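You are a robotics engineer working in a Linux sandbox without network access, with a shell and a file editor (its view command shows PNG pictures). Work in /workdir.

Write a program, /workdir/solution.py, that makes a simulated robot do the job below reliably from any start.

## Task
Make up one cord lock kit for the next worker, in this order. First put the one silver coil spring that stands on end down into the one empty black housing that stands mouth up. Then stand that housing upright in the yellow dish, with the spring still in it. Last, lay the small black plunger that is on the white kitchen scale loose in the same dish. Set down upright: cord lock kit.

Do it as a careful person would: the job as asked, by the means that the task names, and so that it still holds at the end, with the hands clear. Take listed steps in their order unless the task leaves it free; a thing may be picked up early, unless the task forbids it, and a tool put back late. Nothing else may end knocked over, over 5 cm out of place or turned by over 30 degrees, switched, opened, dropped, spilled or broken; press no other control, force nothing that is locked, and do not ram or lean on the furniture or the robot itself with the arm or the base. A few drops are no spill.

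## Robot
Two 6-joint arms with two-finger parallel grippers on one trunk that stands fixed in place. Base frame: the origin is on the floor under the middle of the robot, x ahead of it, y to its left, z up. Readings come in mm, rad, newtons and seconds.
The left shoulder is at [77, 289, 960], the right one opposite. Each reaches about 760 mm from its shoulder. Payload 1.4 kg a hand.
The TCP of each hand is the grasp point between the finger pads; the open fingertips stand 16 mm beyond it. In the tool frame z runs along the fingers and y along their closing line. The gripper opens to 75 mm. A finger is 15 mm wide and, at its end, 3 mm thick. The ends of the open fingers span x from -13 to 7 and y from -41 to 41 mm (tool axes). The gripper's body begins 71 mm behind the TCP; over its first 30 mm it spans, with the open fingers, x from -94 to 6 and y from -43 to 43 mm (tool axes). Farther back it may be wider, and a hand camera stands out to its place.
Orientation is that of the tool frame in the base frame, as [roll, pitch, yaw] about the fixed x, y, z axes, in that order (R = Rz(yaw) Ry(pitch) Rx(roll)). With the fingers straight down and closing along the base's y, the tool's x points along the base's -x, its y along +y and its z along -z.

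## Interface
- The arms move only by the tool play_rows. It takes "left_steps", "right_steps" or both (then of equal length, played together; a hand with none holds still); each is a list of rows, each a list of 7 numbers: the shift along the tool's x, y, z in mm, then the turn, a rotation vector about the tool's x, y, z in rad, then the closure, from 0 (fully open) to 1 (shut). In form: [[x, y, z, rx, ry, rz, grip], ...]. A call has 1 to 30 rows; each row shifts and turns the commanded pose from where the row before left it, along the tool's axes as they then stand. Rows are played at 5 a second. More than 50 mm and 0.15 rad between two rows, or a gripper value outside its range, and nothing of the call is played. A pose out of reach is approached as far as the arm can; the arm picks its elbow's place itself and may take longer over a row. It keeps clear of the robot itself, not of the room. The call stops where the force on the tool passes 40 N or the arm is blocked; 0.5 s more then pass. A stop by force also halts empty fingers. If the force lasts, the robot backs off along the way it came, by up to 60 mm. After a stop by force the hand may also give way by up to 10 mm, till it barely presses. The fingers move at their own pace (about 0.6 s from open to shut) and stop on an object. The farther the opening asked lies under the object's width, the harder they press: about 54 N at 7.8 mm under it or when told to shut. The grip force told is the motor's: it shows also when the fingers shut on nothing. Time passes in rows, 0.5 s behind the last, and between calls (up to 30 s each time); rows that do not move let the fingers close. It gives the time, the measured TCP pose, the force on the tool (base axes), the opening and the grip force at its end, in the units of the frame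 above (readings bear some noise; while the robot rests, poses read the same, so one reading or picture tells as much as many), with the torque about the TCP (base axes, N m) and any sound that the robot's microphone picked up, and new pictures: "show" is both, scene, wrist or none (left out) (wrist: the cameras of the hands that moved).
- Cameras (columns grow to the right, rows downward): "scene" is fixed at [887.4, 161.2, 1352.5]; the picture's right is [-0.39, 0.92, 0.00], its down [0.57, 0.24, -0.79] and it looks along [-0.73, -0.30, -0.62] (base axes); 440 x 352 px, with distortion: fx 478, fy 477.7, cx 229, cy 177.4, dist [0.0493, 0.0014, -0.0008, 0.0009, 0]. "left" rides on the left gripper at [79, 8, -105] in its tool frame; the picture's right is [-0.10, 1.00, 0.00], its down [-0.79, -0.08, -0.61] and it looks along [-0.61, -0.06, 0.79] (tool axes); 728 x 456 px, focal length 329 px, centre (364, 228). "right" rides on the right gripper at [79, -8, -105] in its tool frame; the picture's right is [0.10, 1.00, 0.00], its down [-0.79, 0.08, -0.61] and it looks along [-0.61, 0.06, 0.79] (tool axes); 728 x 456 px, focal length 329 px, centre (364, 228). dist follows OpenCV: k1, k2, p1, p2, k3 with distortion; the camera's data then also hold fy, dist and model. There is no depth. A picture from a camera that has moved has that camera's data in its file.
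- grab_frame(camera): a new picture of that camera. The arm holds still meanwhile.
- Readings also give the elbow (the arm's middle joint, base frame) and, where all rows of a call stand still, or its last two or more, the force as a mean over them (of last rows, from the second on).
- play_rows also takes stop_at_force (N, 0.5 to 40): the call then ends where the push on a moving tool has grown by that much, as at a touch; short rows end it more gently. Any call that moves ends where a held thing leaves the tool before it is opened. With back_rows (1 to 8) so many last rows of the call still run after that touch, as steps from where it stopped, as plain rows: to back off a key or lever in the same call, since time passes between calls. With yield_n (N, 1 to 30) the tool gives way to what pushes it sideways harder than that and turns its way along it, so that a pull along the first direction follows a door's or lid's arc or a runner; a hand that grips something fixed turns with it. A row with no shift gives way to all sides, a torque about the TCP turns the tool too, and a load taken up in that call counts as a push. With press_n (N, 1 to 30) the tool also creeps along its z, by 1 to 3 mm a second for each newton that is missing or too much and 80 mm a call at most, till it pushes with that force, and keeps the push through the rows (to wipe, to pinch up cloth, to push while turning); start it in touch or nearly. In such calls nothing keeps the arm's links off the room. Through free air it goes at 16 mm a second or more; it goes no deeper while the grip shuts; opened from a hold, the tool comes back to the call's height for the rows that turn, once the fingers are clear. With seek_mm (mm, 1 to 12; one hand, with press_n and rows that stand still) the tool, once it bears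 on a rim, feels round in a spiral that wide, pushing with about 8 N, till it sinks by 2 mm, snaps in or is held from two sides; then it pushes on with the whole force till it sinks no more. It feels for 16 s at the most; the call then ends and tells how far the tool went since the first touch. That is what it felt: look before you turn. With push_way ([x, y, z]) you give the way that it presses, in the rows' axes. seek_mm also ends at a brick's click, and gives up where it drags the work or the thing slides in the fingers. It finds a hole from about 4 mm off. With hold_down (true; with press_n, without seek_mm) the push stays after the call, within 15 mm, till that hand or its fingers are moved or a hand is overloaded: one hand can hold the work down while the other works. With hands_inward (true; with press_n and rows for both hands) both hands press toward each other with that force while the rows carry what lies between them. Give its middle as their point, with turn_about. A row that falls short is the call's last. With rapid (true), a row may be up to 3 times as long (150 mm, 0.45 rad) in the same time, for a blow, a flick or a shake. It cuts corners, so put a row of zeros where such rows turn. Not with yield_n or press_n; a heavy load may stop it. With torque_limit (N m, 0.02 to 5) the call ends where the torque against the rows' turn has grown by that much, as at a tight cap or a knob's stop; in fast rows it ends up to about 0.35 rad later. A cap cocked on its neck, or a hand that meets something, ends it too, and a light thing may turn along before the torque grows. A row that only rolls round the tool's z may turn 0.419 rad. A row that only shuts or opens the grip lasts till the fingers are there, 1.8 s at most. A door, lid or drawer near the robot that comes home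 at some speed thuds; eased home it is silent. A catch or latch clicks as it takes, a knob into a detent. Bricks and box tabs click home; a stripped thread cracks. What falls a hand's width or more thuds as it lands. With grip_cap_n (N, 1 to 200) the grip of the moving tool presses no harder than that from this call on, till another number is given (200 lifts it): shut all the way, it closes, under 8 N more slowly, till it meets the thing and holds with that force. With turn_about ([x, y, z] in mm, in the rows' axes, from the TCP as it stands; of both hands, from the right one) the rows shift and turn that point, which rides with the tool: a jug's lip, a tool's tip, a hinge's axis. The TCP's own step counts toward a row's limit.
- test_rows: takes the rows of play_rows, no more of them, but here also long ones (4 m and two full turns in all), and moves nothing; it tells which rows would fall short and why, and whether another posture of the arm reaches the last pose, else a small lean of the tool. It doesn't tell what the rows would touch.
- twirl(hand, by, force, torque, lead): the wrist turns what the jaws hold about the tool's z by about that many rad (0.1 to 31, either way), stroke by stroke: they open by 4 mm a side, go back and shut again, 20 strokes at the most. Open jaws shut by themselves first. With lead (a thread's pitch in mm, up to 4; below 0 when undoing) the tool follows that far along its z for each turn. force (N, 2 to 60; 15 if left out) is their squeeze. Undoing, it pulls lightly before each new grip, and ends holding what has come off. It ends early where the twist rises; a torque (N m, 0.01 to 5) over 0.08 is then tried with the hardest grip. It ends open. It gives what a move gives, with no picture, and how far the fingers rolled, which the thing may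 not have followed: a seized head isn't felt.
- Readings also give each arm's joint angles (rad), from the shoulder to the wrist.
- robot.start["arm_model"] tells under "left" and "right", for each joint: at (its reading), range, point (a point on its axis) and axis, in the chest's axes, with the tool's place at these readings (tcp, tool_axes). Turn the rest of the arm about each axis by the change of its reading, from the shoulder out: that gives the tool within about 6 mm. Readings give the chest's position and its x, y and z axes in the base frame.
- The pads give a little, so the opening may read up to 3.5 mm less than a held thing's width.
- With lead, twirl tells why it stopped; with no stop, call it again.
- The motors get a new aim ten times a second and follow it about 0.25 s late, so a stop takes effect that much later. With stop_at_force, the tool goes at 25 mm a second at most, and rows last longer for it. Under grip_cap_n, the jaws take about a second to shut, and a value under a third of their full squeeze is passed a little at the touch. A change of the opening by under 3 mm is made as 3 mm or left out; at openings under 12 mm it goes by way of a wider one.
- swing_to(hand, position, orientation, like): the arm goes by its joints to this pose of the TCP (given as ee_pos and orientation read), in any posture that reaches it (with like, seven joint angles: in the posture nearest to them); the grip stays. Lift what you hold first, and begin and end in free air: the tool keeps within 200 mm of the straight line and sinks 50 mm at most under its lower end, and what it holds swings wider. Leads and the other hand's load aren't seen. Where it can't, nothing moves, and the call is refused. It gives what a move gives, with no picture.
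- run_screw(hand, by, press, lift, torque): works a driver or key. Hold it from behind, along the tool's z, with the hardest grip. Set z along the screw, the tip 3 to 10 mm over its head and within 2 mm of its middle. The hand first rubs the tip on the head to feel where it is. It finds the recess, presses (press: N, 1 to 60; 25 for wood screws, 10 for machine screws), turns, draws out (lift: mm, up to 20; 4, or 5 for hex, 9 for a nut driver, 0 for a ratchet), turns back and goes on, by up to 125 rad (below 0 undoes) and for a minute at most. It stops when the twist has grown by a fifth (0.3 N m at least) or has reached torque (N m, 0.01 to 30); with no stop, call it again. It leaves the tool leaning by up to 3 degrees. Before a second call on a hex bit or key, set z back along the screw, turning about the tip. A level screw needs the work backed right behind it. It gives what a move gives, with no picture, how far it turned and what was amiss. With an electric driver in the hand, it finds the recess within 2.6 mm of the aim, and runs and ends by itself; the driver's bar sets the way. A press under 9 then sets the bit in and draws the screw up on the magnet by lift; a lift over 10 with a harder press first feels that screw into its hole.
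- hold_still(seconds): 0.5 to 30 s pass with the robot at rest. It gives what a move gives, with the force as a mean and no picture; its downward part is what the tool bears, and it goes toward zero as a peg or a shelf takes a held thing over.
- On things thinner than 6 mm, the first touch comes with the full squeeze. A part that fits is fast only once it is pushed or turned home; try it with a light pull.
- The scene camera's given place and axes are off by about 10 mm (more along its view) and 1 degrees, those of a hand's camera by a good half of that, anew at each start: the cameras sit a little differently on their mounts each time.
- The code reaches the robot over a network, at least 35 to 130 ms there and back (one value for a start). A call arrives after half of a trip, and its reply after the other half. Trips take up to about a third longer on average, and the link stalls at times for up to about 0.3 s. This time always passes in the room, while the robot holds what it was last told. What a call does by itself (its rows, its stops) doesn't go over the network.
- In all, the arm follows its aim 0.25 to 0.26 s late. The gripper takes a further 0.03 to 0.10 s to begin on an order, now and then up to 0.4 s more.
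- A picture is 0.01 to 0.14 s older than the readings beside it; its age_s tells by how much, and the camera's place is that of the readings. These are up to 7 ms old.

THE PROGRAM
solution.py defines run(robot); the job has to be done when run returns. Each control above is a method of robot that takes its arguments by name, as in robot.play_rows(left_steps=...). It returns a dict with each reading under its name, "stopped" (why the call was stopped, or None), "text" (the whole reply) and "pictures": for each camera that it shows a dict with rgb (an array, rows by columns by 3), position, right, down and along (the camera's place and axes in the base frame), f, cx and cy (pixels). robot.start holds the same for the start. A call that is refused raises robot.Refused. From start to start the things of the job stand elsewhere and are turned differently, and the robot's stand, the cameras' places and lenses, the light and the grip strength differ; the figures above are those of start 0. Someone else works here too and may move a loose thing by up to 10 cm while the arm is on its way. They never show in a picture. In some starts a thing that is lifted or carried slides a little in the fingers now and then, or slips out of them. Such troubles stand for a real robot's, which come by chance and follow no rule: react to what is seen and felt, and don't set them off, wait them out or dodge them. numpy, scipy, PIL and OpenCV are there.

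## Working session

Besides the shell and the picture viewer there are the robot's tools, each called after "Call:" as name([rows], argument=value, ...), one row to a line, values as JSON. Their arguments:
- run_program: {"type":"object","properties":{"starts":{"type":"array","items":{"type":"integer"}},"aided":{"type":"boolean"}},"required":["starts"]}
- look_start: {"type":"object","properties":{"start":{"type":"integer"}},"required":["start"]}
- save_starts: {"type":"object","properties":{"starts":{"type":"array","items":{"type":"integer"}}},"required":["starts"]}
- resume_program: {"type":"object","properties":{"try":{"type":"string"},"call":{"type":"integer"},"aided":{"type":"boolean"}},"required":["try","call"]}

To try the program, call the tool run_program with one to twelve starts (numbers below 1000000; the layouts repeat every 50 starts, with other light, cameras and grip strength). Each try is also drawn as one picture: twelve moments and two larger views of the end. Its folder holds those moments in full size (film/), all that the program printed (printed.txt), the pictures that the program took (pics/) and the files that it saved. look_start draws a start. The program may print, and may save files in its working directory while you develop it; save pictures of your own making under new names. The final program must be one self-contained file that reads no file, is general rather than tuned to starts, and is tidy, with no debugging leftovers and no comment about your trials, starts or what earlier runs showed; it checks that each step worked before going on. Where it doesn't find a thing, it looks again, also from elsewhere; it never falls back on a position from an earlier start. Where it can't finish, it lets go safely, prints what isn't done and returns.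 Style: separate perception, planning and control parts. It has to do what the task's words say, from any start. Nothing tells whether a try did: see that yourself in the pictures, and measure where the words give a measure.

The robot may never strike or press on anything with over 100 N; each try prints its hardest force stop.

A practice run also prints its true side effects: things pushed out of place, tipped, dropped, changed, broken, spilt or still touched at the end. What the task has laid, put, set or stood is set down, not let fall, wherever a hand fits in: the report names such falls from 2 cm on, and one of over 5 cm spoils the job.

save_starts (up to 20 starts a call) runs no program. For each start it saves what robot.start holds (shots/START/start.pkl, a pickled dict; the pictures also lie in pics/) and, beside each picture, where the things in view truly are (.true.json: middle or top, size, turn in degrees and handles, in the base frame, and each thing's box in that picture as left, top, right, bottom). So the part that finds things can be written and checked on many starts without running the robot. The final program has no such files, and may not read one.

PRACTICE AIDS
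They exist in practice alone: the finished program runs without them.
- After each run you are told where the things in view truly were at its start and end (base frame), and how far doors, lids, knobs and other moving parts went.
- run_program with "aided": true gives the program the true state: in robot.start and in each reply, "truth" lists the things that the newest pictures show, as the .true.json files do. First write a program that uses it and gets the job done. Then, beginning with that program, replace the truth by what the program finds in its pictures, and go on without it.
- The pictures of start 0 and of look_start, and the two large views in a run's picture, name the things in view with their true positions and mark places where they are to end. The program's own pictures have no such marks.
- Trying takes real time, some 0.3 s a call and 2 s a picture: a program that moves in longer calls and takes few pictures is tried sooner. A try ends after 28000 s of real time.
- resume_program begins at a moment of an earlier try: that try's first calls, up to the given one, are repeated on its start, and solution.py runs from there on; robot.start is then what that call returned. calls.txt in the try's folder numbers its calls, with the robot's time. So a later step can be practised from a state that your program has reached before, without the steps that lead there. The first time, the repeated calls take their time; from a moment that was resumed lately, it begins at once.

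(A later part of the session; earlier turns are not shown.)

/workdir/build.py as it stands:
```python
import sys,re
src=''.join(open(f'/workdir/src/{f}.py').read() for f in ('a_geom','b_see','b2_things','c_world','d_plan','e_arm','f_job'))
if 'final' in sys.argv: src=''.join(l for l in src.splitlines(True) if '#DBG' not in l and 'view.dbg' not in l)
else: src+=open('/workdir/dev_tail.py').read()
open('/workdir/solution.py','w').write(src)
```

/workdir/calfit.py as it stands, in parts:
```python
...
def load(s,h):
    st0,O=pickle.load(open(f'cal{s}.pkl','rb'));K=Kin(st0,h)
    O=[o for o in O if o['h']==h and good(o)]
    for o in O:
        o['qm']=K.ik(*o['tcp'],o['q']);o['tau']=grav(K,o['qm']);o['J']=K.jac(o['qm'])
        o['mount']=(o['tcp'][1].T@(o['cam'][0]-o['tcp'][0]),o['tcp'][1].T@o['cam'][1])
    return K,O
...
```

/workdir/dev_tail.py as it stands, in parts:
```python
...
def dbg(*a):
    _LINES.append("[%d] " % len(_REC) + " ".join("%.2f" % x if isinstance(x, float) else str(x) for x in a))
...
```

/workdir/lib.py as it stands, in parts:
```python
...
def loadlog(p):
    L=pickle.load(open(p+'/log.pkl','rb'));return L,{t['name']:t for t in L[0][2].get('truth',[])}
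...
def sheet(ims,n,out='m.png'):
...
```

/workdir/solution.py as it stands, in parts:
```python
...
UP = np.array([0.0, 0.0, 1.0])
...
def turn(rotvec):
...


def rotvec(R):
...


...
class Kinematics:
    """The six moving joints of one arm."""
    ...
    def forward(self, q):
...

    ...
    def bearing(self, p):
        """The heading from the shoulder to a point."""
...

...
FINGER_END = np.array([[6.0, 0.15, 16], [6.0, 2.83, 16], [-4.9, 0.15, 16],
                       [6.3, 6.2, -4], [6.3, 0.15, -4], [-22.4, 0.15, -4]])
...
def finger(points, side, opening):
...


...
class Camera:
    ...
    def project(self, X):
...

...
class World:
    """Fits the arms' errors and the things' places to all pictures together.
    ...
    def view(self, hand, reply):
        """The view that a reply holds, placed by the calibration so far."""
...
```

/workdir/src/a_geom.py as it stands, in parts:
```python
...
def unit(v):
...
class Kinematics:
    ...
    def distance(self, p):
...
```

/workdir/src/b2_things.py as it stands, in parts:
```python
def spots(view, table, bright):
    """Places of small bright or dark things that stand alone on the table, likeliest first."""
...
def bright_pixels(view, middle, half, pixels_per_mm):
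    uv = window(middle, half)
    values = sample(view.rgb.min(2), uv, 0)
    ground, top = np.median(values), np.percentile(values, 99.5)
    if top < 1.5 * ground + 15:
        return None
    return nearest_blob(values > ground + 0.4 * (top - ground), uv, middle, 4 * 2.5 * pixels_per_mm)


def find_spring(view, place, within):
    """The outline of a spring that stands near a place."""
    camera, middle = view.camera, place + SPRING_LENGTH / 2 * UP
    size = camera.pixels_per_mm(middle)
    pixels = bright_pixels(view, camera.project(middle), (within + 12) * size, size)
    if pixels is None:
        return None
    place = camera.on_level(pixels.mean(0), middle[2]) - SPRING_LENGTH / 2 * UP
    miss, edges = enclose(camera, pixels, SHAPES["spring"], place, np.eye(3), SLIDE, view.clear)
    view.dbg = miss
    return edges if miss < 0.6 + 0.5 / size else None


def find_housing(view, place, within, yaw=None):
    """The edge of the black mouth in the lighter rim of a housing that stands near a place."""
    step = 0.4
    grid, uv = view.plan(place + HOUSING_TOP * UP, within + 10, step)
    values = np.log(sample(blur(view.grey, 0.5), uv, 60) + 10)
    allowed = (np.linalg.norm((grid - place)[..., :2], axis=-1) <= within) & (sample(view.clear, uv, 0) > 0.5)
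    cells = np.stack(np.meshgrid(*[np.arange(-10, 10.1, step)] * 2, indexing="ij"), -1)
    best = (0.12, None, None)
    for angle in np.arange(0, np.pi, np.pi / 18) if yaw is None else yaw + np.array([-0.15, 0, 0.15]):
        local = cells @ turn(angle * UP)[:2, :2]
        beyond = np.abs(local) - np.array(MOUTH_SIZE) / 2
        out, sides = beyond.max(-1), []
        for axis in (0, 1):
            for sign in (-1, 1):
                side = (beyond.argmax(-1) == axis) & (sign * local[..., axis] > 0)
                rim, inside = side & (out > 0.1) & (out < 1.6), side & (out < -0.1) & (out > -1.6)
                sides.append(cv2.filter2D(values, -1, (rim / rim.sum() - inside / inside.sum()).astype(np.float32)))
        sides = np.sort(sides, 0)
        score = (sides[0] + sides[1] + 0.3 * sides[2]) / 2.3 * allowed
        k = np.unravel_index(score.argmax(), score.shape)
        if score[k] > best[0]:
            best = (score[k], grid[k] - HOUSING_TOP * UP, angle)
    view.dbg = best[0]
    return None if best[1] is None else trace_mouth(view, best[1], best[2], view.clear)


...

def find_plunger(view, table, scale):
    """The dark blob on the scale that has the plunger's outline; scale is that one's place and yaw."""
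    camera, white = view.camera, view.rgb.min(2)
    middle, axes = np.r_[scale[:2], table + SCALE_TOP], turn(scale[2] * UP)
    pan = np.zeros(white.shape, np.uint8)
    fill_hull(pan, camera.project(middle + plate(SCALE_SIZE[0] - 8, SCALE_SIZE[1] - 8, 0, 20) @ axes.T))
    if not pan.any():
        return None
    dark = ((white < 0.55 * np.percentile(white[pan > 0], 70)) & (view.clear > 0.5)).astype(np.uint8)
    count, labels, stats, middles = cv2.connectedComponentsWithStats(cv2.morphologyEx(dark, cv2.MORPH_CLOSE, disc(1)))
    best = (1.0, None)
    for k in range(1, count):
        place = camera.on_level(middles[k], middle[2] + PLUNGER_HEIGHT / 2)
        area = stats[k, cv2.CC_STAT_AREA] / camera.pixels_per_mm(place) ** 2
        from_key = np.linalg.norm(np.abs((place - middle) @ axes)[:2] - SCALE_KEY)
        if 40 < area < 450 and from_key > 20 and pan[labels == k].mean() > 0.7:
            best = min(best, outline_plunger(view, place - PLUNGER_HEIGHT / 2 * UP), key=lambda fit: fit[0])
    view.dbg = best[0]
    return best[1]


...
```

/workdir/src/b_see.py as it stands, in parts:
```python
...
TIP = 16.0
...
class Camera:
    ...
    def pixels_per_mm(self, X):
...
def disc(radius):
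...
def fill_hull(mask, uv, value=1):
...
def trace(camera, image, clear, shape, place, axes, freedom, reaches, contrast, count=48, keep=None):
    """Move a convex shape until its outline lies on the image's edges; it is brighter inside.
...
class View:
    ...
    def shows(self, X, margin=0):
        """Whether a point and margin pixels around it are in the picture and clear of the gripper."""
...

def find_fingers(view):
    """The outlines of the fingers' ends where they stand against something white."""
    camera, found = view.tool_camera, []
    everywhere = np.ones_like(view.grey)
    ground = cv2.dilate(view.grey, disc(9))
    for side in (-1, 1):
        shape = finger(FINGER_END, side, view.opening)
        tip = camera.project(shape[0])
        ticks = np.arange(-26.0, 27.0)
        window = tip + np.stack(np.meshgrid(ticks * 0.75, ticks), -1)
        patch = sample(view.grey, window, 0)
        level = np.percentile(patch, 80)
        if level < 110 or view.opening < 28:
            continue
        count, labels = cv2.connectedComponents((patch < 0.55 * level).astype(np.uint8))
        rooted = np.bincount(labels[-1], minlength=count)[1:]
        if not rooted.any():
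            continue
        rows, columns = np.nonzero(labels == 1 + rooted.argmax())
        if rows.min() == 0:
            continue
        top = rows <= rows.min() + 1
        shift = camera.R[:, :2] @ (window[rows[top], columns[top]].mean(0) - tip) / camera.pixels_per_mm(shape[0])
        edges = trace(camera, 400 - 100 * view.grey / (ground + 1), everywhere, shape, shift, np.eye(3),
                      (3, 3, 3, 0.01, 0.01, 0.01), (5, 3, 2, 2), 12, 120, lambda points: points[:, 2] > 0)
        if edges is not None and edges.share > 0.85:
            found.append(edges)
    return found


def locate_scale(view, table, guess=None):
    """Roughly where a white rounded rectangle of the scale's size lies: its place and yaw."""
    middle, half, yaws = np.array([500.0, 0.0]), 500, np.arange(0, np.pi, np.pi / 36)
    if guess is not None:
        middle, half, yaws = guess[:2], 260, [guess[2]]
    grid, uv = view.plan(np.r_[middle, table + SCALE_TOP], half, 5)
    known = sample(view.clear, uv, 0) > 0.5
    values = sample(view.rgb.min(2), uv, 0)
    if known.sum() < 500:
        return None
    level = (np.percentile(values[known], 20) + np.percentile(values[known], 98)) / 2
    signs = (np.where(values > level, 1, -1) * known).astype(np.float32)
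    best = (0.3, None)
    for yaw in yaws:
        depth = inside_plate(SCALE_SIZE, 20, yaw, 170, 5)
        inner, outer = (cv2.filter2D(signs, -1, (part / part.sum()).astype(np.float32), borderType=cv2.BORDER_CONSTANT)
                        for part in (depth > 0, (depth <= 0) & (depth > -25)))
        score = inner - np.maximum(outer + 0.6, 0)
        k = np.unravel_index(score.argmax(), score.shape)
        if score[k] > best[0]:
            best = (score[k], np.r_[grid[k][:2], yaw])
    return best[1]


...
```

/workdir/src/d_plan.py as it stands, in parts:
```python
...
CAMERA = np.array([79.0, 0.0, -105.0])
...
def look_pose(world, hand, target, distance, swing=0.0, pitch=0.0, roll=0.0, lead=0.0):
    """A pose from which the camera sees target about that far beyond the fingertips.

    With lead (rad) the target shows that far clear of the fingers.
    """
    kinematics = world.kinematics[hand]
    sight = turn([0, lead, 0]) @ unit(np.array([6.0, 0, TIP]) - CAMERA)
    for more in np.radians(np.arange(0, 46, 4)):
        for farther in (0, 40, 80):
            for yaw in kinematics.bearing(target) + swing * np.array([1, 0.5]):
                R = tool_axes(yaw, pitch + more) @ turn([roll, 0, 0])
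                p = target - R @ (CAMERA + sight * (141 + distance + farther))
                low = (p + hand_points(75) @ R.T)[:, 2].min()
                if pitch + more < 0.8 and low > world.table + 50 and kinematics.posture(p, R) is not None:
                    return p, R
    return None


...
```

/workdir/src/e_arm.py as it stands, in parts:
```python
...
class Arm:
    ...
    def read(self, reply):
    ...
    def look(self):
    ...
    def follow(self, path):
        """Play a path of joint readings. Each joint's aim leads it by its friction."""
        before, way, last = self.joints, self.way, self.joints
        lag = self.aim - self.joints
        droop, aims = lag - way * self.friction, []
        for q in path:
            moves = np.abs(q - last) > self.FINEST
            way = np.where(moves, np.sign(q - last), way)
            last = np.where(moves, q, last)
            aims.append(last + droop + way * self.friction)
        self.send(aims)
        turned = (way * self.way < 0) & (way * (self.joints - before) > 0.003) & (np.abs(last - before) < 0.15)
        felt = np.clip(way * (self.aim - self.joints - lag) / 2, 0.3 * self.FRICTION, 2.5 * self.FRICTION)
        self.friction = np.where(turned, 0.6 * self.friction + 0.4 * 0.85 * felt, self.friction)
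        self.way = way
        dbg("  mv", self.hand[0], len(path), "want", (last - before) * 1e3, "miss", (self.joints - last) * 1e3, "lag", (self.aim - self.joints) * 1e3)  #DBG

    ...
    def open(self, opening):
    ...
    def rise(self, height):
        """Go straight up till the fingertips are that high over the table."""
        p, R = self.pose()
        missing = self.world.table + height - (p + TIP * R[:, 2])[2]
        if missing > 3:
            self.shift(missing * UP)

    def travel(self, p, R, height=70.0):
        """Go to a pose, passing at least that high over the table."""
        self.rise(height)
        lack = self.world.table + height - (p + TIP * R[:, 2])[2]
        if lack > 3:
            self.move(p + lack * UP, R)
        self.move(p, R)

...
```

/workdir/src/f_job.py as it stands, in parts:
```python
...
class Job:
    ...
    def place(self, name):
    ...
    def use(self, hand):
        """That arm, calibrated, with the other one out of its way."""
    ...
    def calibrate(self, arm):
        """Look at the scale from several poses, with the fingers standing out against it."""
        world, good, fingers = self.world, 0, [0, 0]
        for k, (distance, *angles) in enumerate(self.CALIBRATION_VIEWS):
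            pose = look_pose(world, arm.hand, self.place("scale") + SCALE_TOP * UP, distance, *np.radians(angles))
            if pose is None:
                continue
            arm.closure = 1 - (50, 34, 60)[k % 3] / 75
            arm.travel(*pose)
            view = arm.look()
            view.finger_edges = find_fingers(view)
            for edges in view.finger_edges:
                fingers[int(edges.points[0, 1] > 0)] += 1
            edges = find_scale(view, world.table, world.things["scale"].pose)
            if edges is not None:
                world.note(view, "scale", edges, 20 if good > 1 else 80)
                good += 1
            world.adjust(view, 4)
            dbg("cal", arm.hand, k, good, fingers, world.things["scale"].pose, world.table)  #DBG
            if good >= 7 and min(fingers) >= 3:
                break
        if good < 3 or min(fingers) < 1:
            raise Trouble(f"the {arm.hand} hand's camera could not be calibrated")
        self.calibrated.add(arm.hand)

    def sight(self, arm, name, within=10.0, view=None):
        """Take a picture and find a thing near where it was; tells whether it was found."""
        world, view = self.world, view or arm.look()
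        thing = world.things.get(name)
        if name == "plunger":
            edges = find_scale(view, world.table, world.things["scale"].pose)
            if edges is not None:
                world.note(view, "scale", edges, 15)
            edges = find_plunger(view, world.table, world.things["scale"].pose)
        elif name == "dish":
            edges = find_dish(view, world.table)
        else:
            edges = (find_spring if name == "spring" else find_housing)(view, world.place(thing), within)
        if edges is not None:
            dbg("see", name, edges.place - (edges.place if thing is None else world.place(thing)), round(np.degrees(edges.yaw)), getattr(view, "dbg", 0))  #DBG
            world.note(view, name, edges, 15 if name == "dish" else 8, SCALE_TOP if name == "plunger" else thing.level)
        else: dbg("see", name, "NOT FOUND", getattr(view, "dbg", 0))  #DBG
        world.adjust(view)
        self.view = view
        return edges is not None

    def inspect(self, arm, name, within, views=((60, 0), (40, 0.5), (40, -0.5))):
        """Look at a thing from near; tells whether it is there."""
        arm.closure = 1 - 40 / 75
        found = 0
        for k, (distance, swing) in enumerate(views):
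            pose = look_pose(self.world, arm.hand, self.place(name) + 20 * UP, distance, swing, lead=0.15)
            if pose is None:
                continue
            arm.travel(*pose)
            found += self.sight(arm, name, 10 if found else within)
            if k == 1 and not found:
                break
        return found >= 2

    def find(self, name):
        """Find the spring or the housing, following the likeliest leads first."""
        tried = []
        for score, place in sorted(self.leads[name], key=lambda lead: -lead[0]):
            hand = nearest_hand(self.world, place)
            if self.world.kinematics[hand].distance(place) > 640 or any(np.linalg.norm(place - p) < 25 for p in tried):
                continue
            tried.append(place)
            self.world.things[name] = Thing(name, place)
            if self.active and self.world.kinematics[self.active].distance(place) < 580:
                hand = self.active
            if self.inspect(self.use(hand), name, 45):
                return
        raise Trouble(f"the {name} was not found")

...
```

Call:
run_program(starts=[0,18], aided=true)

```text
start 0: the program ran to its end; ended at 13 s after 4 calls; force stops 0; side effects: none; picture: runs/006_start0/film.png
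truly, at the start (base frame, mm): coil spring middle [368.0, -2.0, 758.0], turned -159.0 degrees; housing pocket top [412.0, -138.0, 752.0], turned 159.0 degrees; cord lock housing with spring middle [412.0, -138.0, 762.0], turned 159.0 degrees; yellow dish top [511.0, -135.0, 757.0], turned -19.0 degrees; cord lock plunger middle [416.0, 92.0, 771.0], turned 90.0 degrees; kitchen scale middle [450.0, 122.0, 759.0], turned 90.0 degrees; kitchen scale tare button middle [536.0, 177.0, 769.0], slid to -0.0 (shut 0.0, open 2.0); yellow parts dish middle [511.0, -135.0, 769.0], turned -19.0 degrees; green drinking bottle middle [650.0, 272.0, 849.0], turned 90.0 degrees; hand brush middle [750.0, -168.0, 789.0], turned 180.0 degrees
truly, at the end (base frame, mm): coil spring middle [368.0, -2.0, 758.0], turned -159.0 degrees; housing pocket top [412.0, -138.0, 752.0], turned 159.0 degrees; cord lock housing with spring middle [412.0, -138.0, 762.0], turned 159.0 degrees; yellow dish top [511.0, -135.0, 757.0], turned -19.0 degrees; cord lock plunger middle [416.0, 92.0, 771.0], turned 90.0 degrees; kitchen scale middle [450.0, 122.0, 759.0], turned 90.0 degrees; yellow parts dish middle [511.0, -135.0, 769.0], turned -19.0 degrees; kitchen scale tare button middle [536.0, 177.0, 769.0], slid to -0.0 (shut 0.0, open 2.0); green drinking bottle middle [650.0, 272.0, 849.0], turned 90.0 degrees; hand brush middle [750.0, -168.0, 789.0], turned 180.0 degrees
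truly, parts that move: kitchen scale tare button slides from 0 (shut) to 2 (open) mm: -0 at the start, -0 to -0 on the way, -0 at the end
   _main(_Rec(robot))
    ~~~~~^^^^^^^^^^^^^
  File "solution.py", line 1307, in run
    job.spring_into_housing()
    ~~~~~~~~~~~~~~~~~~~~~~~^^
  File "solution.py", line 1198, in spring_into_housing
    self.find("housing")
    ~~~~~~~~~^^^^^^^^^^^
  File "solution.py", line 1148, in find
    if self.inspect(self.use(hand), name, 45):
                    ~~~~~~~~^^^^^^
  File "solution.py", line 1062, in use
    self.calibrate(self.arms[hand])
    ~~~~~~~~~~~~~~^^^^^^^^^^^^^^^^^
  File "solution.py", line 1086, in calibrate
    view = arm.look()
  File "solution.py", line 949, in look
    self.read(self.robot.grab_frame(camera=self.hand))
    ~~~~~~~~~^^^^^^^^^^^^^^^^^^^^^^^^^^^^^^^^^^^^^^^^^
  File "solution.py", line 937, in read
    self.reply, self.opening = reply, reply[self.hand + "_width"]
                                      ~~~~~^^^^^^^^^^^^^^^^^^^^^^
KeyError: 'right_width'

start 18: the program ran to its end; ended at 14 s after 4 calls; force stops 0; side effects: none; picture: runs/006_start18/film.png
truly, at the start (base frame, mm): coil spring middle [368.0, -137.0, 758.0], turned 21.0 degrees; housing pocket top [385.0, -39.0, 752.0], turned -98.0 degrees; cord lock housing with spring middle [385.0, -39.0, 762.0], turned -98.0 degrees; yellow dish top [576.0, -37.0, 757.0], turned 8.0 degrees; cord lock plunger middle [366.0, 127.0, 771.0], turned 90.0 degrees; kitchen scale middle [400.0, 157.0, 759.0], turned 90.0 degrees; kitchen scale tare button middle [486.0, 212.0, 769.0], slid to -0.0 (shut 0.0, open 2.0); bottle cap middle [600.0, 307.0, 940.0], turned 90.0 degrees; yellow parts dish middle [576.0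, -37.0, 769.0], turned 8.0 degrees; green drinking bottle middle [600.0, 307.0, 849.0], turned 90.0 degrees; hand brush middle [700.0, -133.0, 789.0], turned 180.0 degrees
truly, at the end (base frame, mm): coil spring middle [368.0, -137.0, 758.0], turned 21.0 degrees; housing pocket top [385.0, -39.0, 752.0], turned -98.0 degrees; cord lock housing with spring middle [385.0, -39.0, 762.0], turned -98.0 degrees; yellow dish top [576.0, -37.0, 757.0], turned 8.0 degrees; cord lock plunger middle [366.0, 127.0, 771.0], turned 90.0 degrees; kitchen scale middle [400.0, 157.0, 759.0], turned 90.0 degrees; kitchen scale tare button middle [486.0, 212.0, 769.0], slid to -0.0 (shut 0.0, open 2.0); yellow parts dish middle [576.0, -37.0, 769.0], turned 8.0 degrees; bottle cap middle [600.0, 307.0, 940.0], turned 90.0 degrees; green drinking bottle middle [600.0, 307.0, 849.0], turned 90.0 degrees; hand brush middle [700.0, -133.0, 789.0], turned 180.0 degrees; cord lock housing middle [615.0, 477.0, 756.0], turned 79.0 degrees; cord lock plunger middle [606.0, 505.0, 753.0], turned 119.0 degrees; cord lock plunger middle [608.0, 526.0, 755.0], turned 146.0 degrees; cord lock plunger middle [624.0, 501.0, 759.0], turned -11.0 degrees; cord lock plunger middle [630.0, 459.0, 753.0], turned 169.0 degrees
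truly, parts that move: kitchen scale tare button slides from 0 (shut) to 2 (open) mm: -0 at the start, -0 to -0 on the way, -0 at the end
   _main(_Rec(robot))
    ~~~~~^^^^^^^^^^^^^
  File "solution.py", line 1307, in run
    job.spring_into_housing()
    ~~~~~~~~~~~~~~~~~~~~~~~^^
  File "solution.py", line 1198, in spring_into_housing
    self.find("housing")
    ~~~~~~~~~^^^^^^^^^^^
  File "solution.py", line 1148, in find
    if self.inspect(self.use(hand), name, 45):
                    ~~~~~~~~^^^^^^
  File "solution.py", line 1062, in use
    self.calibrate(self.arms[hand])
    ~~~~~~~~~~~~~~^^^^^^^^^^^^^^^^^
  File "solution.py", line 1086, in calibrate
    view = arm.look()
  File "solution.py", line 949, in look
    self.read(self.robot.grab_frame(camera=self.hand))
    ~~~~~~~~~^^^^^^^^^^^^^^^^^^^^^^^^^^^^^^^^^^^^^^^^^
  File "solution.py", line 937, in read
    self.reply, self.opening = reply, reply[self.hand + "_width"]
                                      ~~~~~^^^^^^^^^^^^^^^^^^^^^^
KeyError: 'right_width'
```

```bash
cd /workdir && python - <<'E'
s=open('src/e_arm.py').read()
s=s.replace('''        self.read(self.robot.grab_frame(camera=self.hand))
''','''        self.reply = {**self.reply, **self.robot.grab_frame(camera=self.hand)}
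''')
open('src/e_arm.py','w').write(s)
E
python build.py
```

```text
(no output)
```

Call:
run_program(starts=[0,18], aided=true)

```text
start 0: the program ran to its end; ended at 87 s after 49 calls; force stops 0; side effects: none; picture: runs/007_start0/film.png
truly, at the start (base frame, mm): coil spring middle [368.0, -2.0, 758.0], turned -159.0 degrees; housing pocket top [412.0, -138.0, 752.0], turned 159.0 degrees; cord lock housing with spring middle [412.0, -138.0, 762.0], turned 159.0 degrees; yellow dish top [511.0, -135.0, 757.0], turned -19.0 degrees; cord lock plunger middle [416.0, 92.0, 771.0], turned 90.0 degrees; kitchen scale middle [450.0, 122.0, 759.0], turned 90.0 degrees; kitchen scale tare button middle [536.0, 177.0, 769.0], slid to -0.0 (shut 0.0, open 2.0); yellow parts dish middle [511.0, -135.0, 769.0], turned -19.0 degrees; green drinking bottle middle [650.0, 272.0, 849.0], turned 90.0 degrees; hand brush middle [750.0, -168.0, 789.0], turned 180.0 degrees
truly, at the end (base frame, mm): coil spring middle [368.0, -2.0, 758.0], turned -159.0 degrees; housing pocket top [412.0, -138.0, 752.0], turned 159.0 degrees; cord lock housing with spring middle [412.0, -138.0, 762.0], turned 159.0 degrees; yellow dish top [511.0, -135.0, 757.0], turned -19.0 degrees; cord lock plunger middle [416.0, 92.0, 771.0], turned 90.0 degrees; kitchen scale middle [450.0, 122.0, 759.0], turned 90.0 degrees; kitchen scale tare button middle [536.0, 177.0, 769.0], slid to -0.0 (shut 0.0, open 2.0); yellow parts dish middle [511.0, -135.0, 769.0], turned -19.0 degrees; green drinking bottle middle [650.0, 272.0, 849.0], turned 90.0 degrees
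truly, parts that move: kitchen scale tare button slides from 0 (shut) to 2 (open) mm: -0 at the start, -0 to -0 on the way, -0 at the end
Not done: the right arm was stopped: out of reach

start 18: the program ran to its end; ended at 44 s after 24 calls; force stops 0; side effects: none; picture: runs/007_start18/film.png
truly, at the start (base frame, mm): coil spring middle [368.0, -137.0, 758.0], turned 21.0 degrees; housing pocket top [385.0, -39.0, 752.0], turned -98.0 degrees; cord lock housing with spring middle [385.0, -39.0, 762.0], turned -98.0 degrees; yellow dish top [576.0, -37.0, 757.0], turned 8.0 degrees; cord lock plunger middle [366.0, 127.0, 771.0], turned 90.0 degrees; kitchen scale middle [400.0, 157.0, 759.0], turned 90.0 degrees; kitchen scale tare button middle [486.0, 212.0, 769.0], slid to -0.0 (shut 0.0, open 2.0); bottle cap middle [600.0, 307.0, 940.0], turned 90.0 degrees; yellow parts dish middle [576.0, -37.0, 769.0], turned 8.0 degrees; green drinking bottle middle [600.0, 307.0, 849.0], turned 90.0 degrees; hand brush middle [700.0, -133.0, 789.0], turned 180.0 degrees
truly, at the end (base frame, mm): coil spring middle [368.0, -137.0, 758.0], turned 21.0 degrees; housing pocket top [385.0, -39.0, 752.0], turned -98.0 degrees; cord lock housing with spring middle [385.0, -39.0, 762.0], turned -98.0 degrees; yellow dish top [576.0, -37.0, 757.0], turned 8.0 degrees; cord lock plunger middle [366.0, 127.0, 771.0], turned 90.0 degrees; bottle cap middle [600.0, 307.0, 940.0], turned 90.0 degrees; kitchen scale middle [400.0, 157.0, 759.0], turned 90.0 degrees; kitchen scale tare button middle [486.0, 212.0, 769.0], slid to -0.0 (shut 0.0, open 2.0); green drinking bottle middle [600.0, 307.0, 849.0], turned 90.0 degrees; cord lock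 housing middle [615.0, 477.0, 756.0], turned 79.0 degrees; cord lock plunger middle [606.0, 505.0, 753.0], turned 119.0 degrees; cord lock plunger middle [608.0, 526.0, 755.0], turned 146.0 degrees; cord lock plunger middle [624.0, 501.0, 759.0], turned -11.0 degrees; cord lock plunger middle [630.0, 459.0, 753.0], turned 169.0 degrees; cord lock plunger middle [624.0, 501.0, 753.0], turned -74.0 degrees; cord lock housing middle [640.0, 440.0, 756.0], turned 119.0 degrees
truly, parts that move: kitchen scale tare button slides from 0 (shut) to 2 (open) mm: -0 at the start, -0 to -0 on the way, -0 at the end
Not done: the right hand's camera could not be calibrated
```

```bash
cd /workdir; cut -c1-190 runs/007_start0/dbg.txt | tail -n 48; grep -v mv runs/007_start18/dbg.txt | cut -c1-150; python - <<'E'
import pickle
S,R=pickle.load(open('/workdir/runs/007_start0/rec.pkl','rb'))
for n,kw,r in R[-3:]: print(n,{k:len(v) for k,v in kw.items()},r['text'][:400],r.get('right_joint angles'))
print([ (n,list(r)) for n,kw,r in R if n=='grab_frame'][0]); print(S['arm_model']['right']['range'])
E
```

```text
[1]   mv l 9 want [-938.5 -278.7  148.3  132.2    4.4 -636.9] miss [ -5.0   9.7  -1.7  -3.4   7.3 -11.4] lag [ 2.0 -0.7 -6.3  9.4 -1.3  5.4]
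[2]   mv r 5 want [-611.7 -133.9   84.2   54.7    4.2 -311.1] miss [-2.8  0.8  9.5 -8.6  8.2 -2.2] lag [ -0.2   8.2 -17.5  14.6  -2.2  -3.8]
[3]   mv r 13 want [1181.2  629.5 -614.2 -226.4   -8.4   76.8] miss [ 6.8 -4.5  2.0 -1.0 -1.7  1.0] lag [ -1.0  12.7 -19.4  15.6  -0.5  -4.8]
[4] cal right 0 1 [1, 1] [444.7 120.8  -0.0] 749.45
[5]   mv r 4 want [  96.2  250.4 -471.5  277.7   59.9  465.8] miss [-2.5 -6.6  6.7  0.4 -1.6  3.7] lag [  2.6  25.9 -38.4  21.3  -0.6   4.6]
[6] cal right 1 2 [2, 2] [443.8 121.6  -0.0] 749.04
[7]   mv r 3 want [  93.1   66.2  204.6 -358.3  271.7   93.6] miss [  4.2  13.6 -29.8  15.7  -8.0   1.7] lag [-1.8 19.9 -6.7  1.5  7.0  3.1]
[8] cal right 2 3 [3, 2] [441.0 122.0   0.0] 749.56
[9]   mv r 6 want [-310.6 -108.8  -57.0  246.3 -549.4 -691.1] miss [ -5.1  -7.4  14.9 -10.4  -1.2  -3.4] lag [ -2.8  32.8 -52.8  32.3  -4.9  -6.0]
[10] cal right 3 4 [4, 2] [441.2 121.5   0.0] 749.81
[11]   mv r 4 want [  74.6   48.5 -154.2  112.8  166.4 -314.8] miss [  1.6  34.8 -44.2  25.8   0.6   0.3] lag [  2.3   7.8 -25.7  15.0   4.6  -6.3]
[12] cal right 4 5 [5, 3] [441.0 121.0   0.0] 749.64
[13]   mv r 4 want [ -54.7   -9.9  309.7 -435.6 -195.0 -335.0] miss [  2.5  16.3 -47.3  23.9   0.3   2.5] lag [-3.5  6.1 13.1 -5.8 -8.8 -6.3]
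[14] cal right 5 6 [6, 3] [441.0 120.6   0.0] 749.25
[15]   mv r 8 want [ 291.7 -436.1  817.3 -615.8  546.2  948.4] miss [ 2.9 11.0 -9.1  9.2  1.2  2.9] lag [  2.3 -11.3  -2.5   0.2   2.4   5.4]
[16] cal right 6 7 [6, 3] [440.6 120.1  -0.0] 749.30
[17]   mv r 6 want [-505.3  257.3 -473.9  694.1 -293.5 -153.6] miss [ -1.0  -0.6 -22.7  10.9  -5.9  -4.1] lag [-2.1  8.7 -7.9  8.0 -5.7 -3.5]
[18] see housing [ -5.2 -26.2   0.0] 158 0.6925354
[19]   mv r 5 want [   7.5  -34.1  143.2  -95.2    4.1 -436.5] miss [-0.6 10.0 -5.3  5.4  2.8 -1.6] lag [  4.3 -15.9  10.9  -5.2   2.4  -1.8]
[20]   mv r 1 want [  0.0  -4.7  12.1 -17.6   0.0   0.0] miss [ 0.7  3.6 -2.7  6.1 -0.3 -0.3] lag [  3.6 -19.4  13.6 -11.3   2.8  -1.5]
[21] see housing [ 0.2  0.3 -0.0] 159 0.6553344
[22]   mv r 1 want [ 0.0 -6.8 -8.6 15.9  0.0  0.0] miss [  1.8   2.1 -19.7  11.1  -0.3   2.1] lag [  3.7 -16.8   2.8  -2.3   2.0  -1.5]
[23]   mv r 10 want [-120.9    0.6   13.7  -14.0    0.0  880.5] miss [ 0.2  1.5  1.5 -3.5  1.0  5.5] lag [ -2.0 -18.4  15.3  -7.9   1.0   5.0]
[24]   mv r 1 want [ 0.0  3.8  5.3 -8.7  0.0 -5.5] miss [-0.9 -1.2  2.4  0.2 -1.2 -3.3] lag [-1.2  3.2 13.0 -8.1  2.2 -3.7]
[25] see housing [ 0.5 -0.0  0.0] 157 0.6145879
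[26]   mv r 1 want [ 0.0 -6.1 -7.9 14.4  0.0  0.0] miss [-0.2  0.8  6.5 -3.1  3.7 -1.3] lag [ -0.8 -18.2  -7.1   4.2  -1.3  -2.3]
[27]   mv r 6 want [-250.5  289.1 -689.8   41.9   -5.6 -433.5] miss [  1.7 -36.4  40.7 -21.0  -1.5   4.8] lag [ -2.4  37.5 -47.8  25.2 -10.2  -7.1]
[28] see spring NOT FOUND 0
[29]   mv r 5 want [ -77.3   59.9 -150.9  161.6 -186.5 -552.8] miss [  0.1  32.3 -56.7  25.4  -7.1  -4.1] lag [-2.2  5.4  5.5  3.0 -2.9 -2.7]
[30] see spring NOT FOUND 17.27
[31]   mv r 10 want [ 696.2 -158.8  453.9    4.4  193.1  552.8] miss [ 0.3 -2.8  4.0  7.8  0.5  1.1] lag [  4.5  14.7 -13.4   4.6   4.2   6.9]
[32] see spring NOT FOUND inf
[33]   mv r 5 want [  54.3   30.4    3.7  -42.2    0.0 -445.9] miss [ 1.5 10.1 -8.6  2.0  4.6 -0.5] lag [ 3.1 10.5 -4.1  1.7 -1.8 -2.1]
[34]   mv r 1 want [  0.0  -6.3  16.9 -14.2  -5.4   0.0] miss [ 1.1  4.0 -5.6  5.3 -2.2 -0.9] lag [  2.0 -12.8   1.5  -3.6  -8.8  -1.2]
[35] see spring NOT FOUND inf
[36]   mv r 1 want [ 0.0 -4.5 -9.7 14.6  0.0  0.0] miss [  4.4  14.3 -26.9  19.3  -0.6   2.6] lag [ -0.4 -18.5  -1.1  -4.7  -9.1  -2.5]
[37]   mv r 10 want [-545.9  134.9 -310.7  166.6    0.0  445.5] miss [ -2.6 -16.2  22.5 -20.2  -6.4   3.7] lag [ -3.1  17.0 -23.6  15.5  -2.7   3.9]
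[38] see spring NOT FOUND inf
[39]   mv r 5 want [  54.5   36.8   -4.8  -17.8    5.6 -452.4] miss [ -1.7  18.6 -26.5  16.4   1.6  -3.1] lag [ 4.3  2.8  2.7 -1.5  2.7 -3.2]
[40]   mv r 1 want [  1.7 -16.9  38.2 -29.9   0.0   0.0] miss [ 2.5  1.3 -3.8  5.3  2.9  1.2] lag [  1.9 -22.3   6.5  -6.7  -0.1  -4.4]
[41] see spring NOT FOUND 15.45
[42]   mv r 1 want [  0.0  -1.8 -11.3  13.5   0.0   0.0] miss [  1.2   6.7 -22.2  15.9  -0.4   1.6] lag [  1.9 -19.6   0.1  -4.4  -0.6  -4.4]
[43]   mv r 5 want [  48.1 -182.7   41.5 -141.7   -3.7  450.6] miss [-5.5  2.3  1.5 -3.1 -7.2 -5.7] lag [  7.4 -22.0   5.7  -6.2   6.5  11.5]
[44] see spring NOT FOUND 0
[45]   mv r 3 want [ -24.2  100.8 -133.2   42.6  -69.9 -263.8] miss [  1.5  -0.5 -12.9   4.6   4.9   2.1] lag [ 0.5  6.2  0.0  1.7 -5.9 -0.7]
[46] see spring NOT FOUND 0
[49]   mv r 15 want [-1548.4  -330.1  -112.4   506.5   -12.9    38.4] miss [  1.1 -14.2  15.8   5.3  11.8   2.1] lag [ -4.0  25.0 -18.5  -3.5  -7.8   3.0]
[4] cal right 0 1 [0, 0] [416.1 149.9  -0.1] 750.83
[6] cal right 1 2 [1, 0] [414.1 144.3  -0.0] 750.56
[8] cal right 2 3 [1, 0] [412.1 147.0  -0.0] 751.19
[10] cal right 3 4 [2, 0] [413.2 149.4  -0.0] 751.30
[12] cal right 4 5 [3, 0] [413.2 150.1   0.0] 751.14
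[14] cal right 5 6 [3, 0] [413.8 150.4   0.0] 750.22
[16] cal right 6 7 [3, 0] [412.5 148.4   0.0] 750.45
[18] cal right 7 8 [4, 0] [412.8 148.3   0.0] 750.84
[20] cal right 8 9 [5, 0] [413.1 148.5   0.0] 750.36
[22] cal right 9 10 [6, 0] [412.9 148.5   0.0] 750.05
play_rows {'right_steps': 29} clock: 79.7
left_ee_pos: [281.3, 393.6, 988.4]
left_orientation: [3.138, -0.003, -2.848]
left_contact_force: [-1.2, 0.2, -0.1]
left_ft_torque: [0.03, -0.02, -0.03]
left_width: 74.9
left_finger_force: 0.0
left_joint angles: [-0.38, 0.049, 0.0, 1.744, 1.353, 1.576, -0.087]
left_elbow: [90.2, 311.9, 1224.0]
right_ee_pos: [192.5, -0.2, 861.8]
right_orientation: [-3.119, 0.096, -1.871]
right_contact_fo [1.175, 0.375, 0.0, 1.847, 0.822, 1.585, -0.096]
play_rows {'right_steps': 30} clock: 86.3
left_ee_pos: [281.3, 393.6, 988.4]
left_orientation: [3.138, -0.003, -2.848]
left_contact_force: [-0.2, -0.8, 0.4]
left_ft_torque: [0.01, -0.03, -0.01]
left_width: 74.9
left_finger_force: 0.0
left_joint angles: [-0.38, 0.049, 0.0, 1.744, 1.353, 1.576, -0.087]
left_elbow: [90.2, 311.9, 1224.0]
right_ee_pos: [283.9, -392.4, 990.3]
right_orientation: [-3.128, 0.026, 2.824]
right_contact_f [-0.374, 0.03, 0.0, 1.752, 1.333, 1.583, -0.056]
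play_rows {'right_steps': 1} clock: 87.1
left_ee_pos: [281.3, 393.6, 988.4]
left_orientation: [3.138, -0.003, -2.848]
left_contact_force: [0.2, -1.0, -1.0]
left_mean force: [-0.52, -0.14, -0.45]
left_ft_torque: [0.02, 0.0, -0.02]
left_width: 74.9
left_finger_force: 0.0
left_joint angles: [-0.38, 0.049, 0.0, 1.744, 1.353, 1.576, -0.087]
left_elbow: [90.2, 311.9, 1224.0]
right_ee_pos: [284.0, -392.5, 990.3]
right_orientation: [ [-0.374, 0.03, 0.0, 1.752, 1.333, 1.583, -0.056]
('grab_frame', ['stopped', 'text', 'taken', 'truth', 'pictures'])
[[-2.58309, 3.01942], [-1.53589, 2.05949], [0.0, 0.0], [0.03491, 3.05433], [-1.53589, 1.53589], [0.03491, 3.10669], [-2.05949, 2.05949]]
```

```bash
cd /workdir && cat > replay.py <<'E'
import pickle,sys,cv2,numpy as np,subprocess
def load(run):
    S,R=pickle.load(open(run+'/rec.pkl','rb'))
    return S,R
def unpack(c):
    c=dict(c);c['pictures']={k:dict(p,rgb=cv2.imdecode(p['rgb'],1)) for k,p in c['pictures'].items()};return c
class End(BaseException): pass
class Fake:
    Refused=ValueError
    def __init__(s,run,stop=None): s.start,s.R=load(run);s.i=0;s.stop=stop
    def __getattr__(s,name):
        def call(**kw):
            if s.i>=len(s.R) or s.R[s.i][0]!=name or (s.stop and s.i>=s.stop): raise End()
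            s.i+=1;return unpack(s.R[s.i-1][2])
        return call
def replay(run,stop=None,src='/workdir/solution.py'):
    """returns (globals, job) after playing the recorded replies"""
    G={};exec(compile(open(src).read(),'solution.py','exec'),G)
    jobs=[];J=G['Job'];init=J.__init__
    def ini(s,*a): jobs.append(s);init(s,*a)
    J.__init__=ini
    try: G['_main'](G['_Rec'](Fake(run,stop)))
    except End: pass
    return G,jobs[0]
def views(run):
    """(call number, hand, merged reply) of each picture"""
    S,R=load(run);last=S
    for i,(n,kw,c) in enumerate(R):
        if n=='grab_frame': yield i+1,kw['camera'],{**last,**unpack(c)}
        else: last=c
E
cat > d4.py <<'E'
exec(open('lib.py').read());from replay import *
S,R=load('runs/007_start0');K=Kinematics(S,'right')
def pose(r,h): return np.array(r[h+'_ee_pos'],float), Rotation.from_euler('xyz',r[h+'_orientation']).as_matrix()
p,A=pose(S,'right')
for i,(n,kw,r) in enumerate(R[:47]):
    if 'right_steps' not in kw: continue
    for row in kw['right_steps']: p=p+A@row[:3];A=A@turn(row[3:6])
    mp,mR=pose(r,'right');b=turn(K.bearing(mp)*UP)
    if len(kw['right_steps'])>3: print(i+1,'J4',r['right_joint angles'][3],'rad/tan/z',((p-mp)@b).round(1),'rot',(rotvec(A@mR.T)@b*1e3).round(), 'model-ee',((K.forward(np.array(r['right_joint angles'])[K.JOINTS])[0]-mp)@b).round(1))
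print(R[46][2]['text'][-400:])
W=World(load('runs/007_start18')[0]);ims=[]
for i,h,r in views('runs/007_start18'):
    v=W.view(h,r);ims.append(cv2.resize(v.rgb[120:270,250:480,::-1].astype(np.uint8),None,fx=1.5,fy=1.5))
    for side in(-1,1): cv2.circle(ims[-1],tuple(((v.tool_camera.project(finger(FINGER_END[0],side,v.opening))-[250,120])*1.5).astype(int)),2,(0,0,255),-1)
sheet(ims,5)
E
python d4.py
```

```text
2 J4 1.759 rad/tan/z [0.8 0.2 2.5] rot [2. 5. 4.] model-ee [ 0.2 -0.1 -0.3]
3 J4 1.148 rad/tan/z [ 0.4 -0.6 -0.5] rot [-0.  9.  4.] model-ee [-0.5 -0.4 -0.3]
5 J4 0.696 rad/tan/z [ 1.4  1.5 -2.3] rot [ 1.  9. -2.] model-ee [ 0.  -0.5  0.2]
7 J4 0.885 rad/tan/z [-0.7 -2.  -7.8] rot [-7. 13. -6.] model-ee [ 0.   0.6 -0.2]
9 J4 0.857 rad/tan/z [ 2.1 -0.9 -1.4] rot [ 5. 11.  4.] model-ee [-0.   0.5  0.2]
11 J4 0.675 rad/tan/z [1.1 0.1 2.8] rot [-5. -3.  8.] model-ee [-0.1  0.  -0.3]
13 J4 0.967 rad/tan/z [-2.4 -0.5 -6.5] rot [ 7. 12.  5.] model-ee [-0.2  0.5 -0.7]
15 J4 1.799 rad/tan/z [2.  1.  5.6] rot [  2. -15.  -3.] model-ee [-0.2  0.  -0.3]
17 J4 1.311 rad/tan/z [-0.5 -0.1 -1.4] rot [6. 9. 2.] model-ee [ 0.2  0.1 -0.3]
19 J4 1.452 rad/tan/z [-0.3  1.2  3.6] rot [ -2. -10.   6.] model-ee [ 0.4  0.3 -0.1]
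23 J4 1.461 rad/tan/z [-0.8 -0.7  3.5] rot [ -1. -11.  -7.] model-ee [-0.2  0.6 -0.5]
27 J4 0.82 rad/tan/z [ 1.9  0.1 -6.3] rot [ 7. 15.  8.] model-ee [ 0.1 -0.5  0.4]
29 J4 0.616 rad/tan/z [-2.2 -0.7 -4.5] rot [ 2. 13.  1.] model-ee [-0.2  0.1  0.3]
31 J4 1.087 rad/tan/z [ 1.   1.5 -3.1] rot [-4.  6. -2.] model-ee [0.  0.7 0.1]
33 J4 1.093 rad/tan/z [-0.6  1.5 -3.6] rot [1. 8. 5.] model-ee [-0.   0.2 -0.7]
37 J4 0.799 rad/tan/z [ 0.2 -0.8 -1.9] rot [ 3.  9. -7.] model-ee [-0.3  0.4 -0.1]
39 J4 0.777 rad/tan/z [-0.6  1.4 -1.8] rot [-3.  4.  7.] model-ee [-0.3  0.4 -0.4]
43 J4 0.845 rad/tan/z [1.2 3.2 9.3] rot [ -2. -22.  -6.] model-ee [-0.5  0.4 -1. ]
45 J4 0.707 rad/tan/z [-0.8  1.2 -3.2] rot [5. 8. 3.] model-ee [-0.1  0.5 -0.1]
47 J4 1.847 rad/tan/z [-11.2 108.2 -12. ] rot [ 15.  74. 182.] model-ee [ 0.   0.3 -0.5]
ngles: [1.175, 0.375, 0.0, 1.847, 0.822, 1.585, -0.096]
right_elbow: [104.8, -191.8, 1205.9]
right hand out of reach, approached as far as the arm can: row 23 (row 23: the arm would meet the robot's body; short by 17.0 mm and 0.035 rad)
right joints allow a turn about the tool's z of: [2.269, -0.349]
chest position: [-0.1, 0.1, 959.8]
chest axes: [[1.0, 0.0, 0.0], [0.0, 1.0, 0.0], [0.0, 0.0, 1.0]]
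```

View /workdir/m.png

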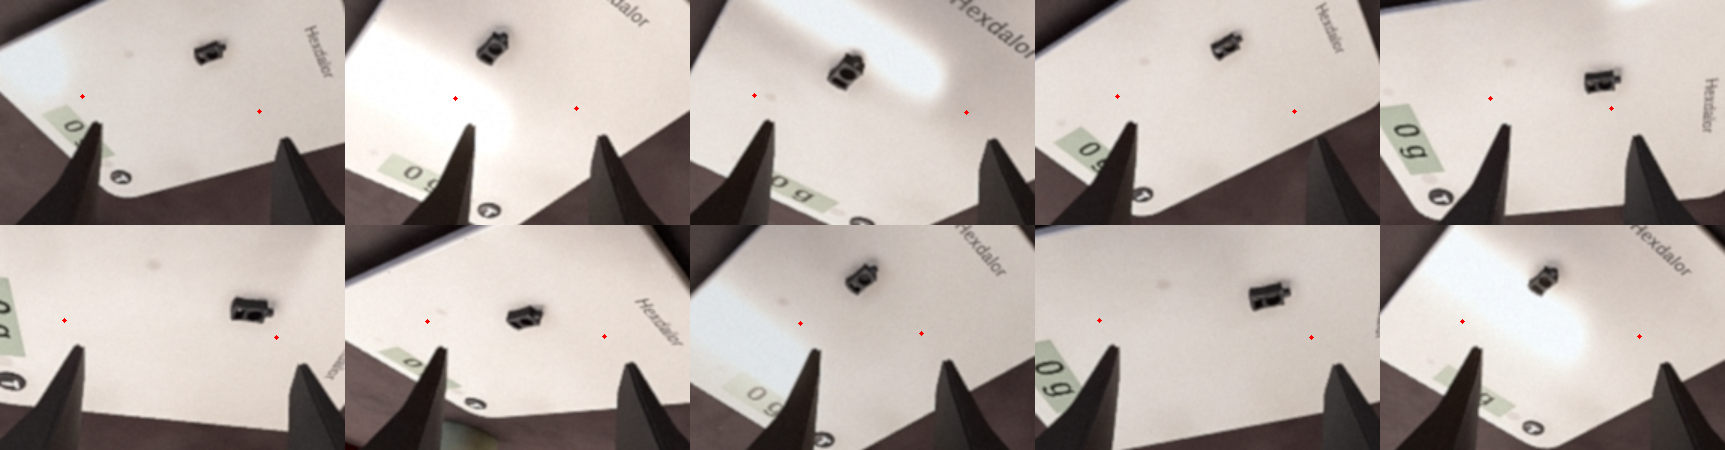

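```bash
cd /workdir && rm m.png; python - <<'E'
s=open('src/b_see.py').read()
a=s.index('def find_fingers');b=s.index('def locate_scale')
s=s[:a]+'''def find_fingers(view, within):
    """The outlines of the fingers' ends where they stand against something white."""
    camera, found = view.tool_camera, []
    ground = cv2.dilate(view.grey, disc(6))
    lit = (ground > 0.6 * np.percentile(view.grey, 97)).astype(np.float32)
    shade = view.grey / (ground + 1)
    white = np.where(lit > 0, shade, 0.3).astype(np.float32)
    for side in (-1, 1):
        shape = finger(FINGER_END, side, view.opening)
        column, row = camera.project(shape[0]).astype(int)
        mask = np.zeros(white.shape, np.uint8)
        fill_hull(mask, camera.project(shape))
        part = np.s_[row - 6:row + 20, column - 20:column + 21]
        inner, outer = mask[part], (cv2.dilate(mask, disc(4)) - mask)[part]
        scores = cv2.matchTemplate(white[row - 6 - within:row + 20 + within, column - 20 - within:column + 21 + within],
                                   (outer / outer.sum() - inner / inner.sum()).astype(np.float32), cv2.TM_CCORR)
        _, score, _, best = cv2.minMaxLoc(scores)
        if score < 0.35:
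            continue
        shift = camera.R[:, :2] @ (np.array(best) - within) / camera.pixels_per_mm(shape[0])
        edges = trace(camera, 400 - 100 * shade, cv2.erode(lit, disc(2)), shape, shift, np.eye(3),
                      (3, 3, 3, 0.01, 0.01, 0.01), (3, 2, 2), 12, 140, lambda points: points[:, 2] > 2)
        if edges is not None and edges.share > 0.85 and len(edges.points) >= 35:
            found.append(edges)
    return found


'''+s[b:]
open('src/b_see.py','w').write(s)

s=open('src/b2_things.py').read()
s=s.replace('''def find_spring(view, place, within):''','''def find_spring(view, place):''').replace("(within + 12) * size","20 * size").replace("np.percentile(values, 99.5)","np.percentile(values, 99)")
s=s.replace('''def find_housing(view, place, within, yaw=None):''','''def find_housing(view, place):''').replace("    step = 0.4\n","    step, within = 0.4, 14\n").replace(" if yaw is None else yaw + np.array([-0.15, 0, 0.15]):",":")
s=s.replace('''def find_plunger(''','''def find_upright(view, name, place, within):
    """The spring or the housing: at a place, or else at a likely spot within some mm of it."""
    find = find_spring if name == "spring" else find_housing
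    edges = find(view, place) if view.shows(place + 15 * UP) else None
    if edges is None and within:
        near = [spot for _, spot in spots(view, place[2], name == "spring") if np.linalg.norm(spot - place) < within]
        edges = next(filter(None, (find(view, spot) for spot in near[:4])), None)
    return edges


def find_plunger(''')
open('src/b2_things.py','w').write(s)

s=open('src/d_plan.py').read()
s=s.replace('''    sight = turn([0, lead, 0]) @ unit(np.array([6.0, 0, TIP]) - CAMERA)
''','''    camera = world.mounts[hand][0] + world.errors[hand][World.SHIFT]
    sight = turn([0, lead, 0]) @ unit(np.array([6.0, 0, TIP]) - camera)
''').replace("p = target - R @ (CAMERA + sight","p = target - R @ (camera + sight")
open('src/d_plan.py','w').write(s)

s=open('src/e_arm.py').read()
s=s.replace('''        droop, aims = lag - way * self.friction, []
''','''        short = np.abs(path[-1] - before).max() < 0.2
        droop, aims = (lag - way * self.friction) * short, []
''').replace("& (np.abs(last - before) < 0.15)","& (np.abs(last - before).max() < 0.06)")
s=s.replace('''    def travel(self, p, R, height=70.0):''','''    def travel(self, p, R, height=55.0):''').replace("if missing > 3:","if missing > 6:").replace("if lack > 3:","if lack > 6:")
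s=s.replace('''        dbg("  mv"''','''        if short: dbg("  mv"''')
open('src/e_arm.py','w').write(s)

s=open('src/f_job.py').read()
s=s.replace("distance, *np.radians(angles))","distance, *np.radians(angles), -0.06)").replace("find_fingers(view)","find_fingers(view, 12 if min(fingers) else 40)")
s=s.replace("def sight(self, arm, name, within=10.0, view=None):","def sight(self, arm, name, within=130.0):").replace("view or arm.look()","arm.look()")
s=s.replace('''(find_spring if name == "spring" else find_housing)(view, world.place(thing), within)''','''find_upright(view, name, world.place(thing), within)''')
s=s.replace("found += self.sight(arm, name, 10 if found else within)","found += self.sight(arm, name, within)")
s=s.replace("if self.world.kinematics[hand].distance(place) > 640 or","if self.world.kinematics[hand].distance(place) > 640 or place[0] < 200 or")
s=s.replace("self.inspect(self.use(hand), name, 45)","self.inspect(self.use(hand), name, 60)")
open('src/f_job.py','w').write(s)
E
python build.py; cat > d5.py <<'E'
exec(open('lib.py').read());from replay import *
for run in ('runs/007_start18','runs/007_start0'):
  W=World(load(run)[0]);o=[]
  for i,h,r in views(run):
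    v=W.view(h,r);o.append([(round(float(e.share),2),len(e.points)) for e in find_fingers(v,40)])
  print(o)
for s in (4,15,17,12,2,9):
    L,T=loadlog(f'runs/005_start{s}');W=World(L[0][2])
    print(s,[[e.place[:2].round() .tolist() for e in find_fingers(W.view(st['h'],r),40)] for tag,st,r in L[1:] if tag=='scale' and st['h']=='right'])
E
python d5.py
```

```text
[[(0.95, 57)], [(1.0, 74), (0.91, 43)], [(0.9, 60), (0.97, 60)], [(0.92, 67)], [(0.97, 72), (0.95, 61)], [(0.97, 57), (0.98, 61)], [(0.96, 51), (0.94, 48)], [(0.92, 68), (0.94, 51)], [(1.0, 73), (0.96, 51)], [(0.92, 58)]]
[[(1.0, 72), (0.96, 66)], [(0.96, 68), (1.0, 72)], [(0.97, 67), (0.95, 62)], [(0.97, 70), (0.94, 46)], [(1.0, 71), (0.97, 70)], [(0.97, 64), (0.97, 62)], [(0.97, 56), (0.97, 60)], [(1.0, 65)], [], [], [(1.0, 72)], [], [(0.99, 71)], [], [(0.98, 43)], [(1.0, 66)], [], []]
4 [[[-3.0, -2.0], [-3.0, -3.0]], [[-3.0, -2.0]], [[-3.0, -2.0], [-3.0, -2.0]], [[-3.0, -2.0], [-3.0, -3.0]], [[-3.0, -2.0], [-3.0, -3.0]], [[-3.0, -2.0], [-3.0, -2.0]]]
15 [[[-6.0, 1.0], [-6.0, 4.0]], [[-6.0, 1.0], [-6.0, 4.0]], [[-6.0, 1.0], [-6.0, 4.0]], [[-6.0, 2.0], [-6.0, 3.0]], [[-6.0, 1.0], [-6.0, 4.0]], [[-6.0, 1.0], [-6.0, 4.0]], [[-6.0, 2.0], [-6.0, 3.0]]]
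17 [[[0.0, -1.0], [0.0, -1.0]], [[0.0, -1.0], [0.0, -1.0]], [[0.0, -1.0], [0.0, -1.0]], [[0.0, -1.0], [0.0, -1.0]], [[0.0, -1.0], [0.0, -1.0]], [[0.0, -1.0], [0.0, -1.0]]]
12 [[[5.0, -1.0], [5.0, 3.0]], [[5.0, -1.0], [5.0, 3.0]], [[5.0, -1.0], [5.0, 3.0]], [[5.0, 0.0], [5.0, 2.0]], [[5.0, -1.0], [5.0, 3.0]], [[5.0, -1.0], [5.0, 3.0]], [[5.0, 2.0]]]
2 [[[5.0, -3.0], [5.0, -1.0]], [[5.0, -2.0]], [[5.0, -2.0], [5.0, -2.0]]]
9 [[[-1.0, 0.0]], [[-0.0, 0.0], [-0.0, -1.0]], [[-1.0, 0.0], [-1.0, -1.0]], [[-0.0, -0.0], [-1.0, -0.0]]]
```

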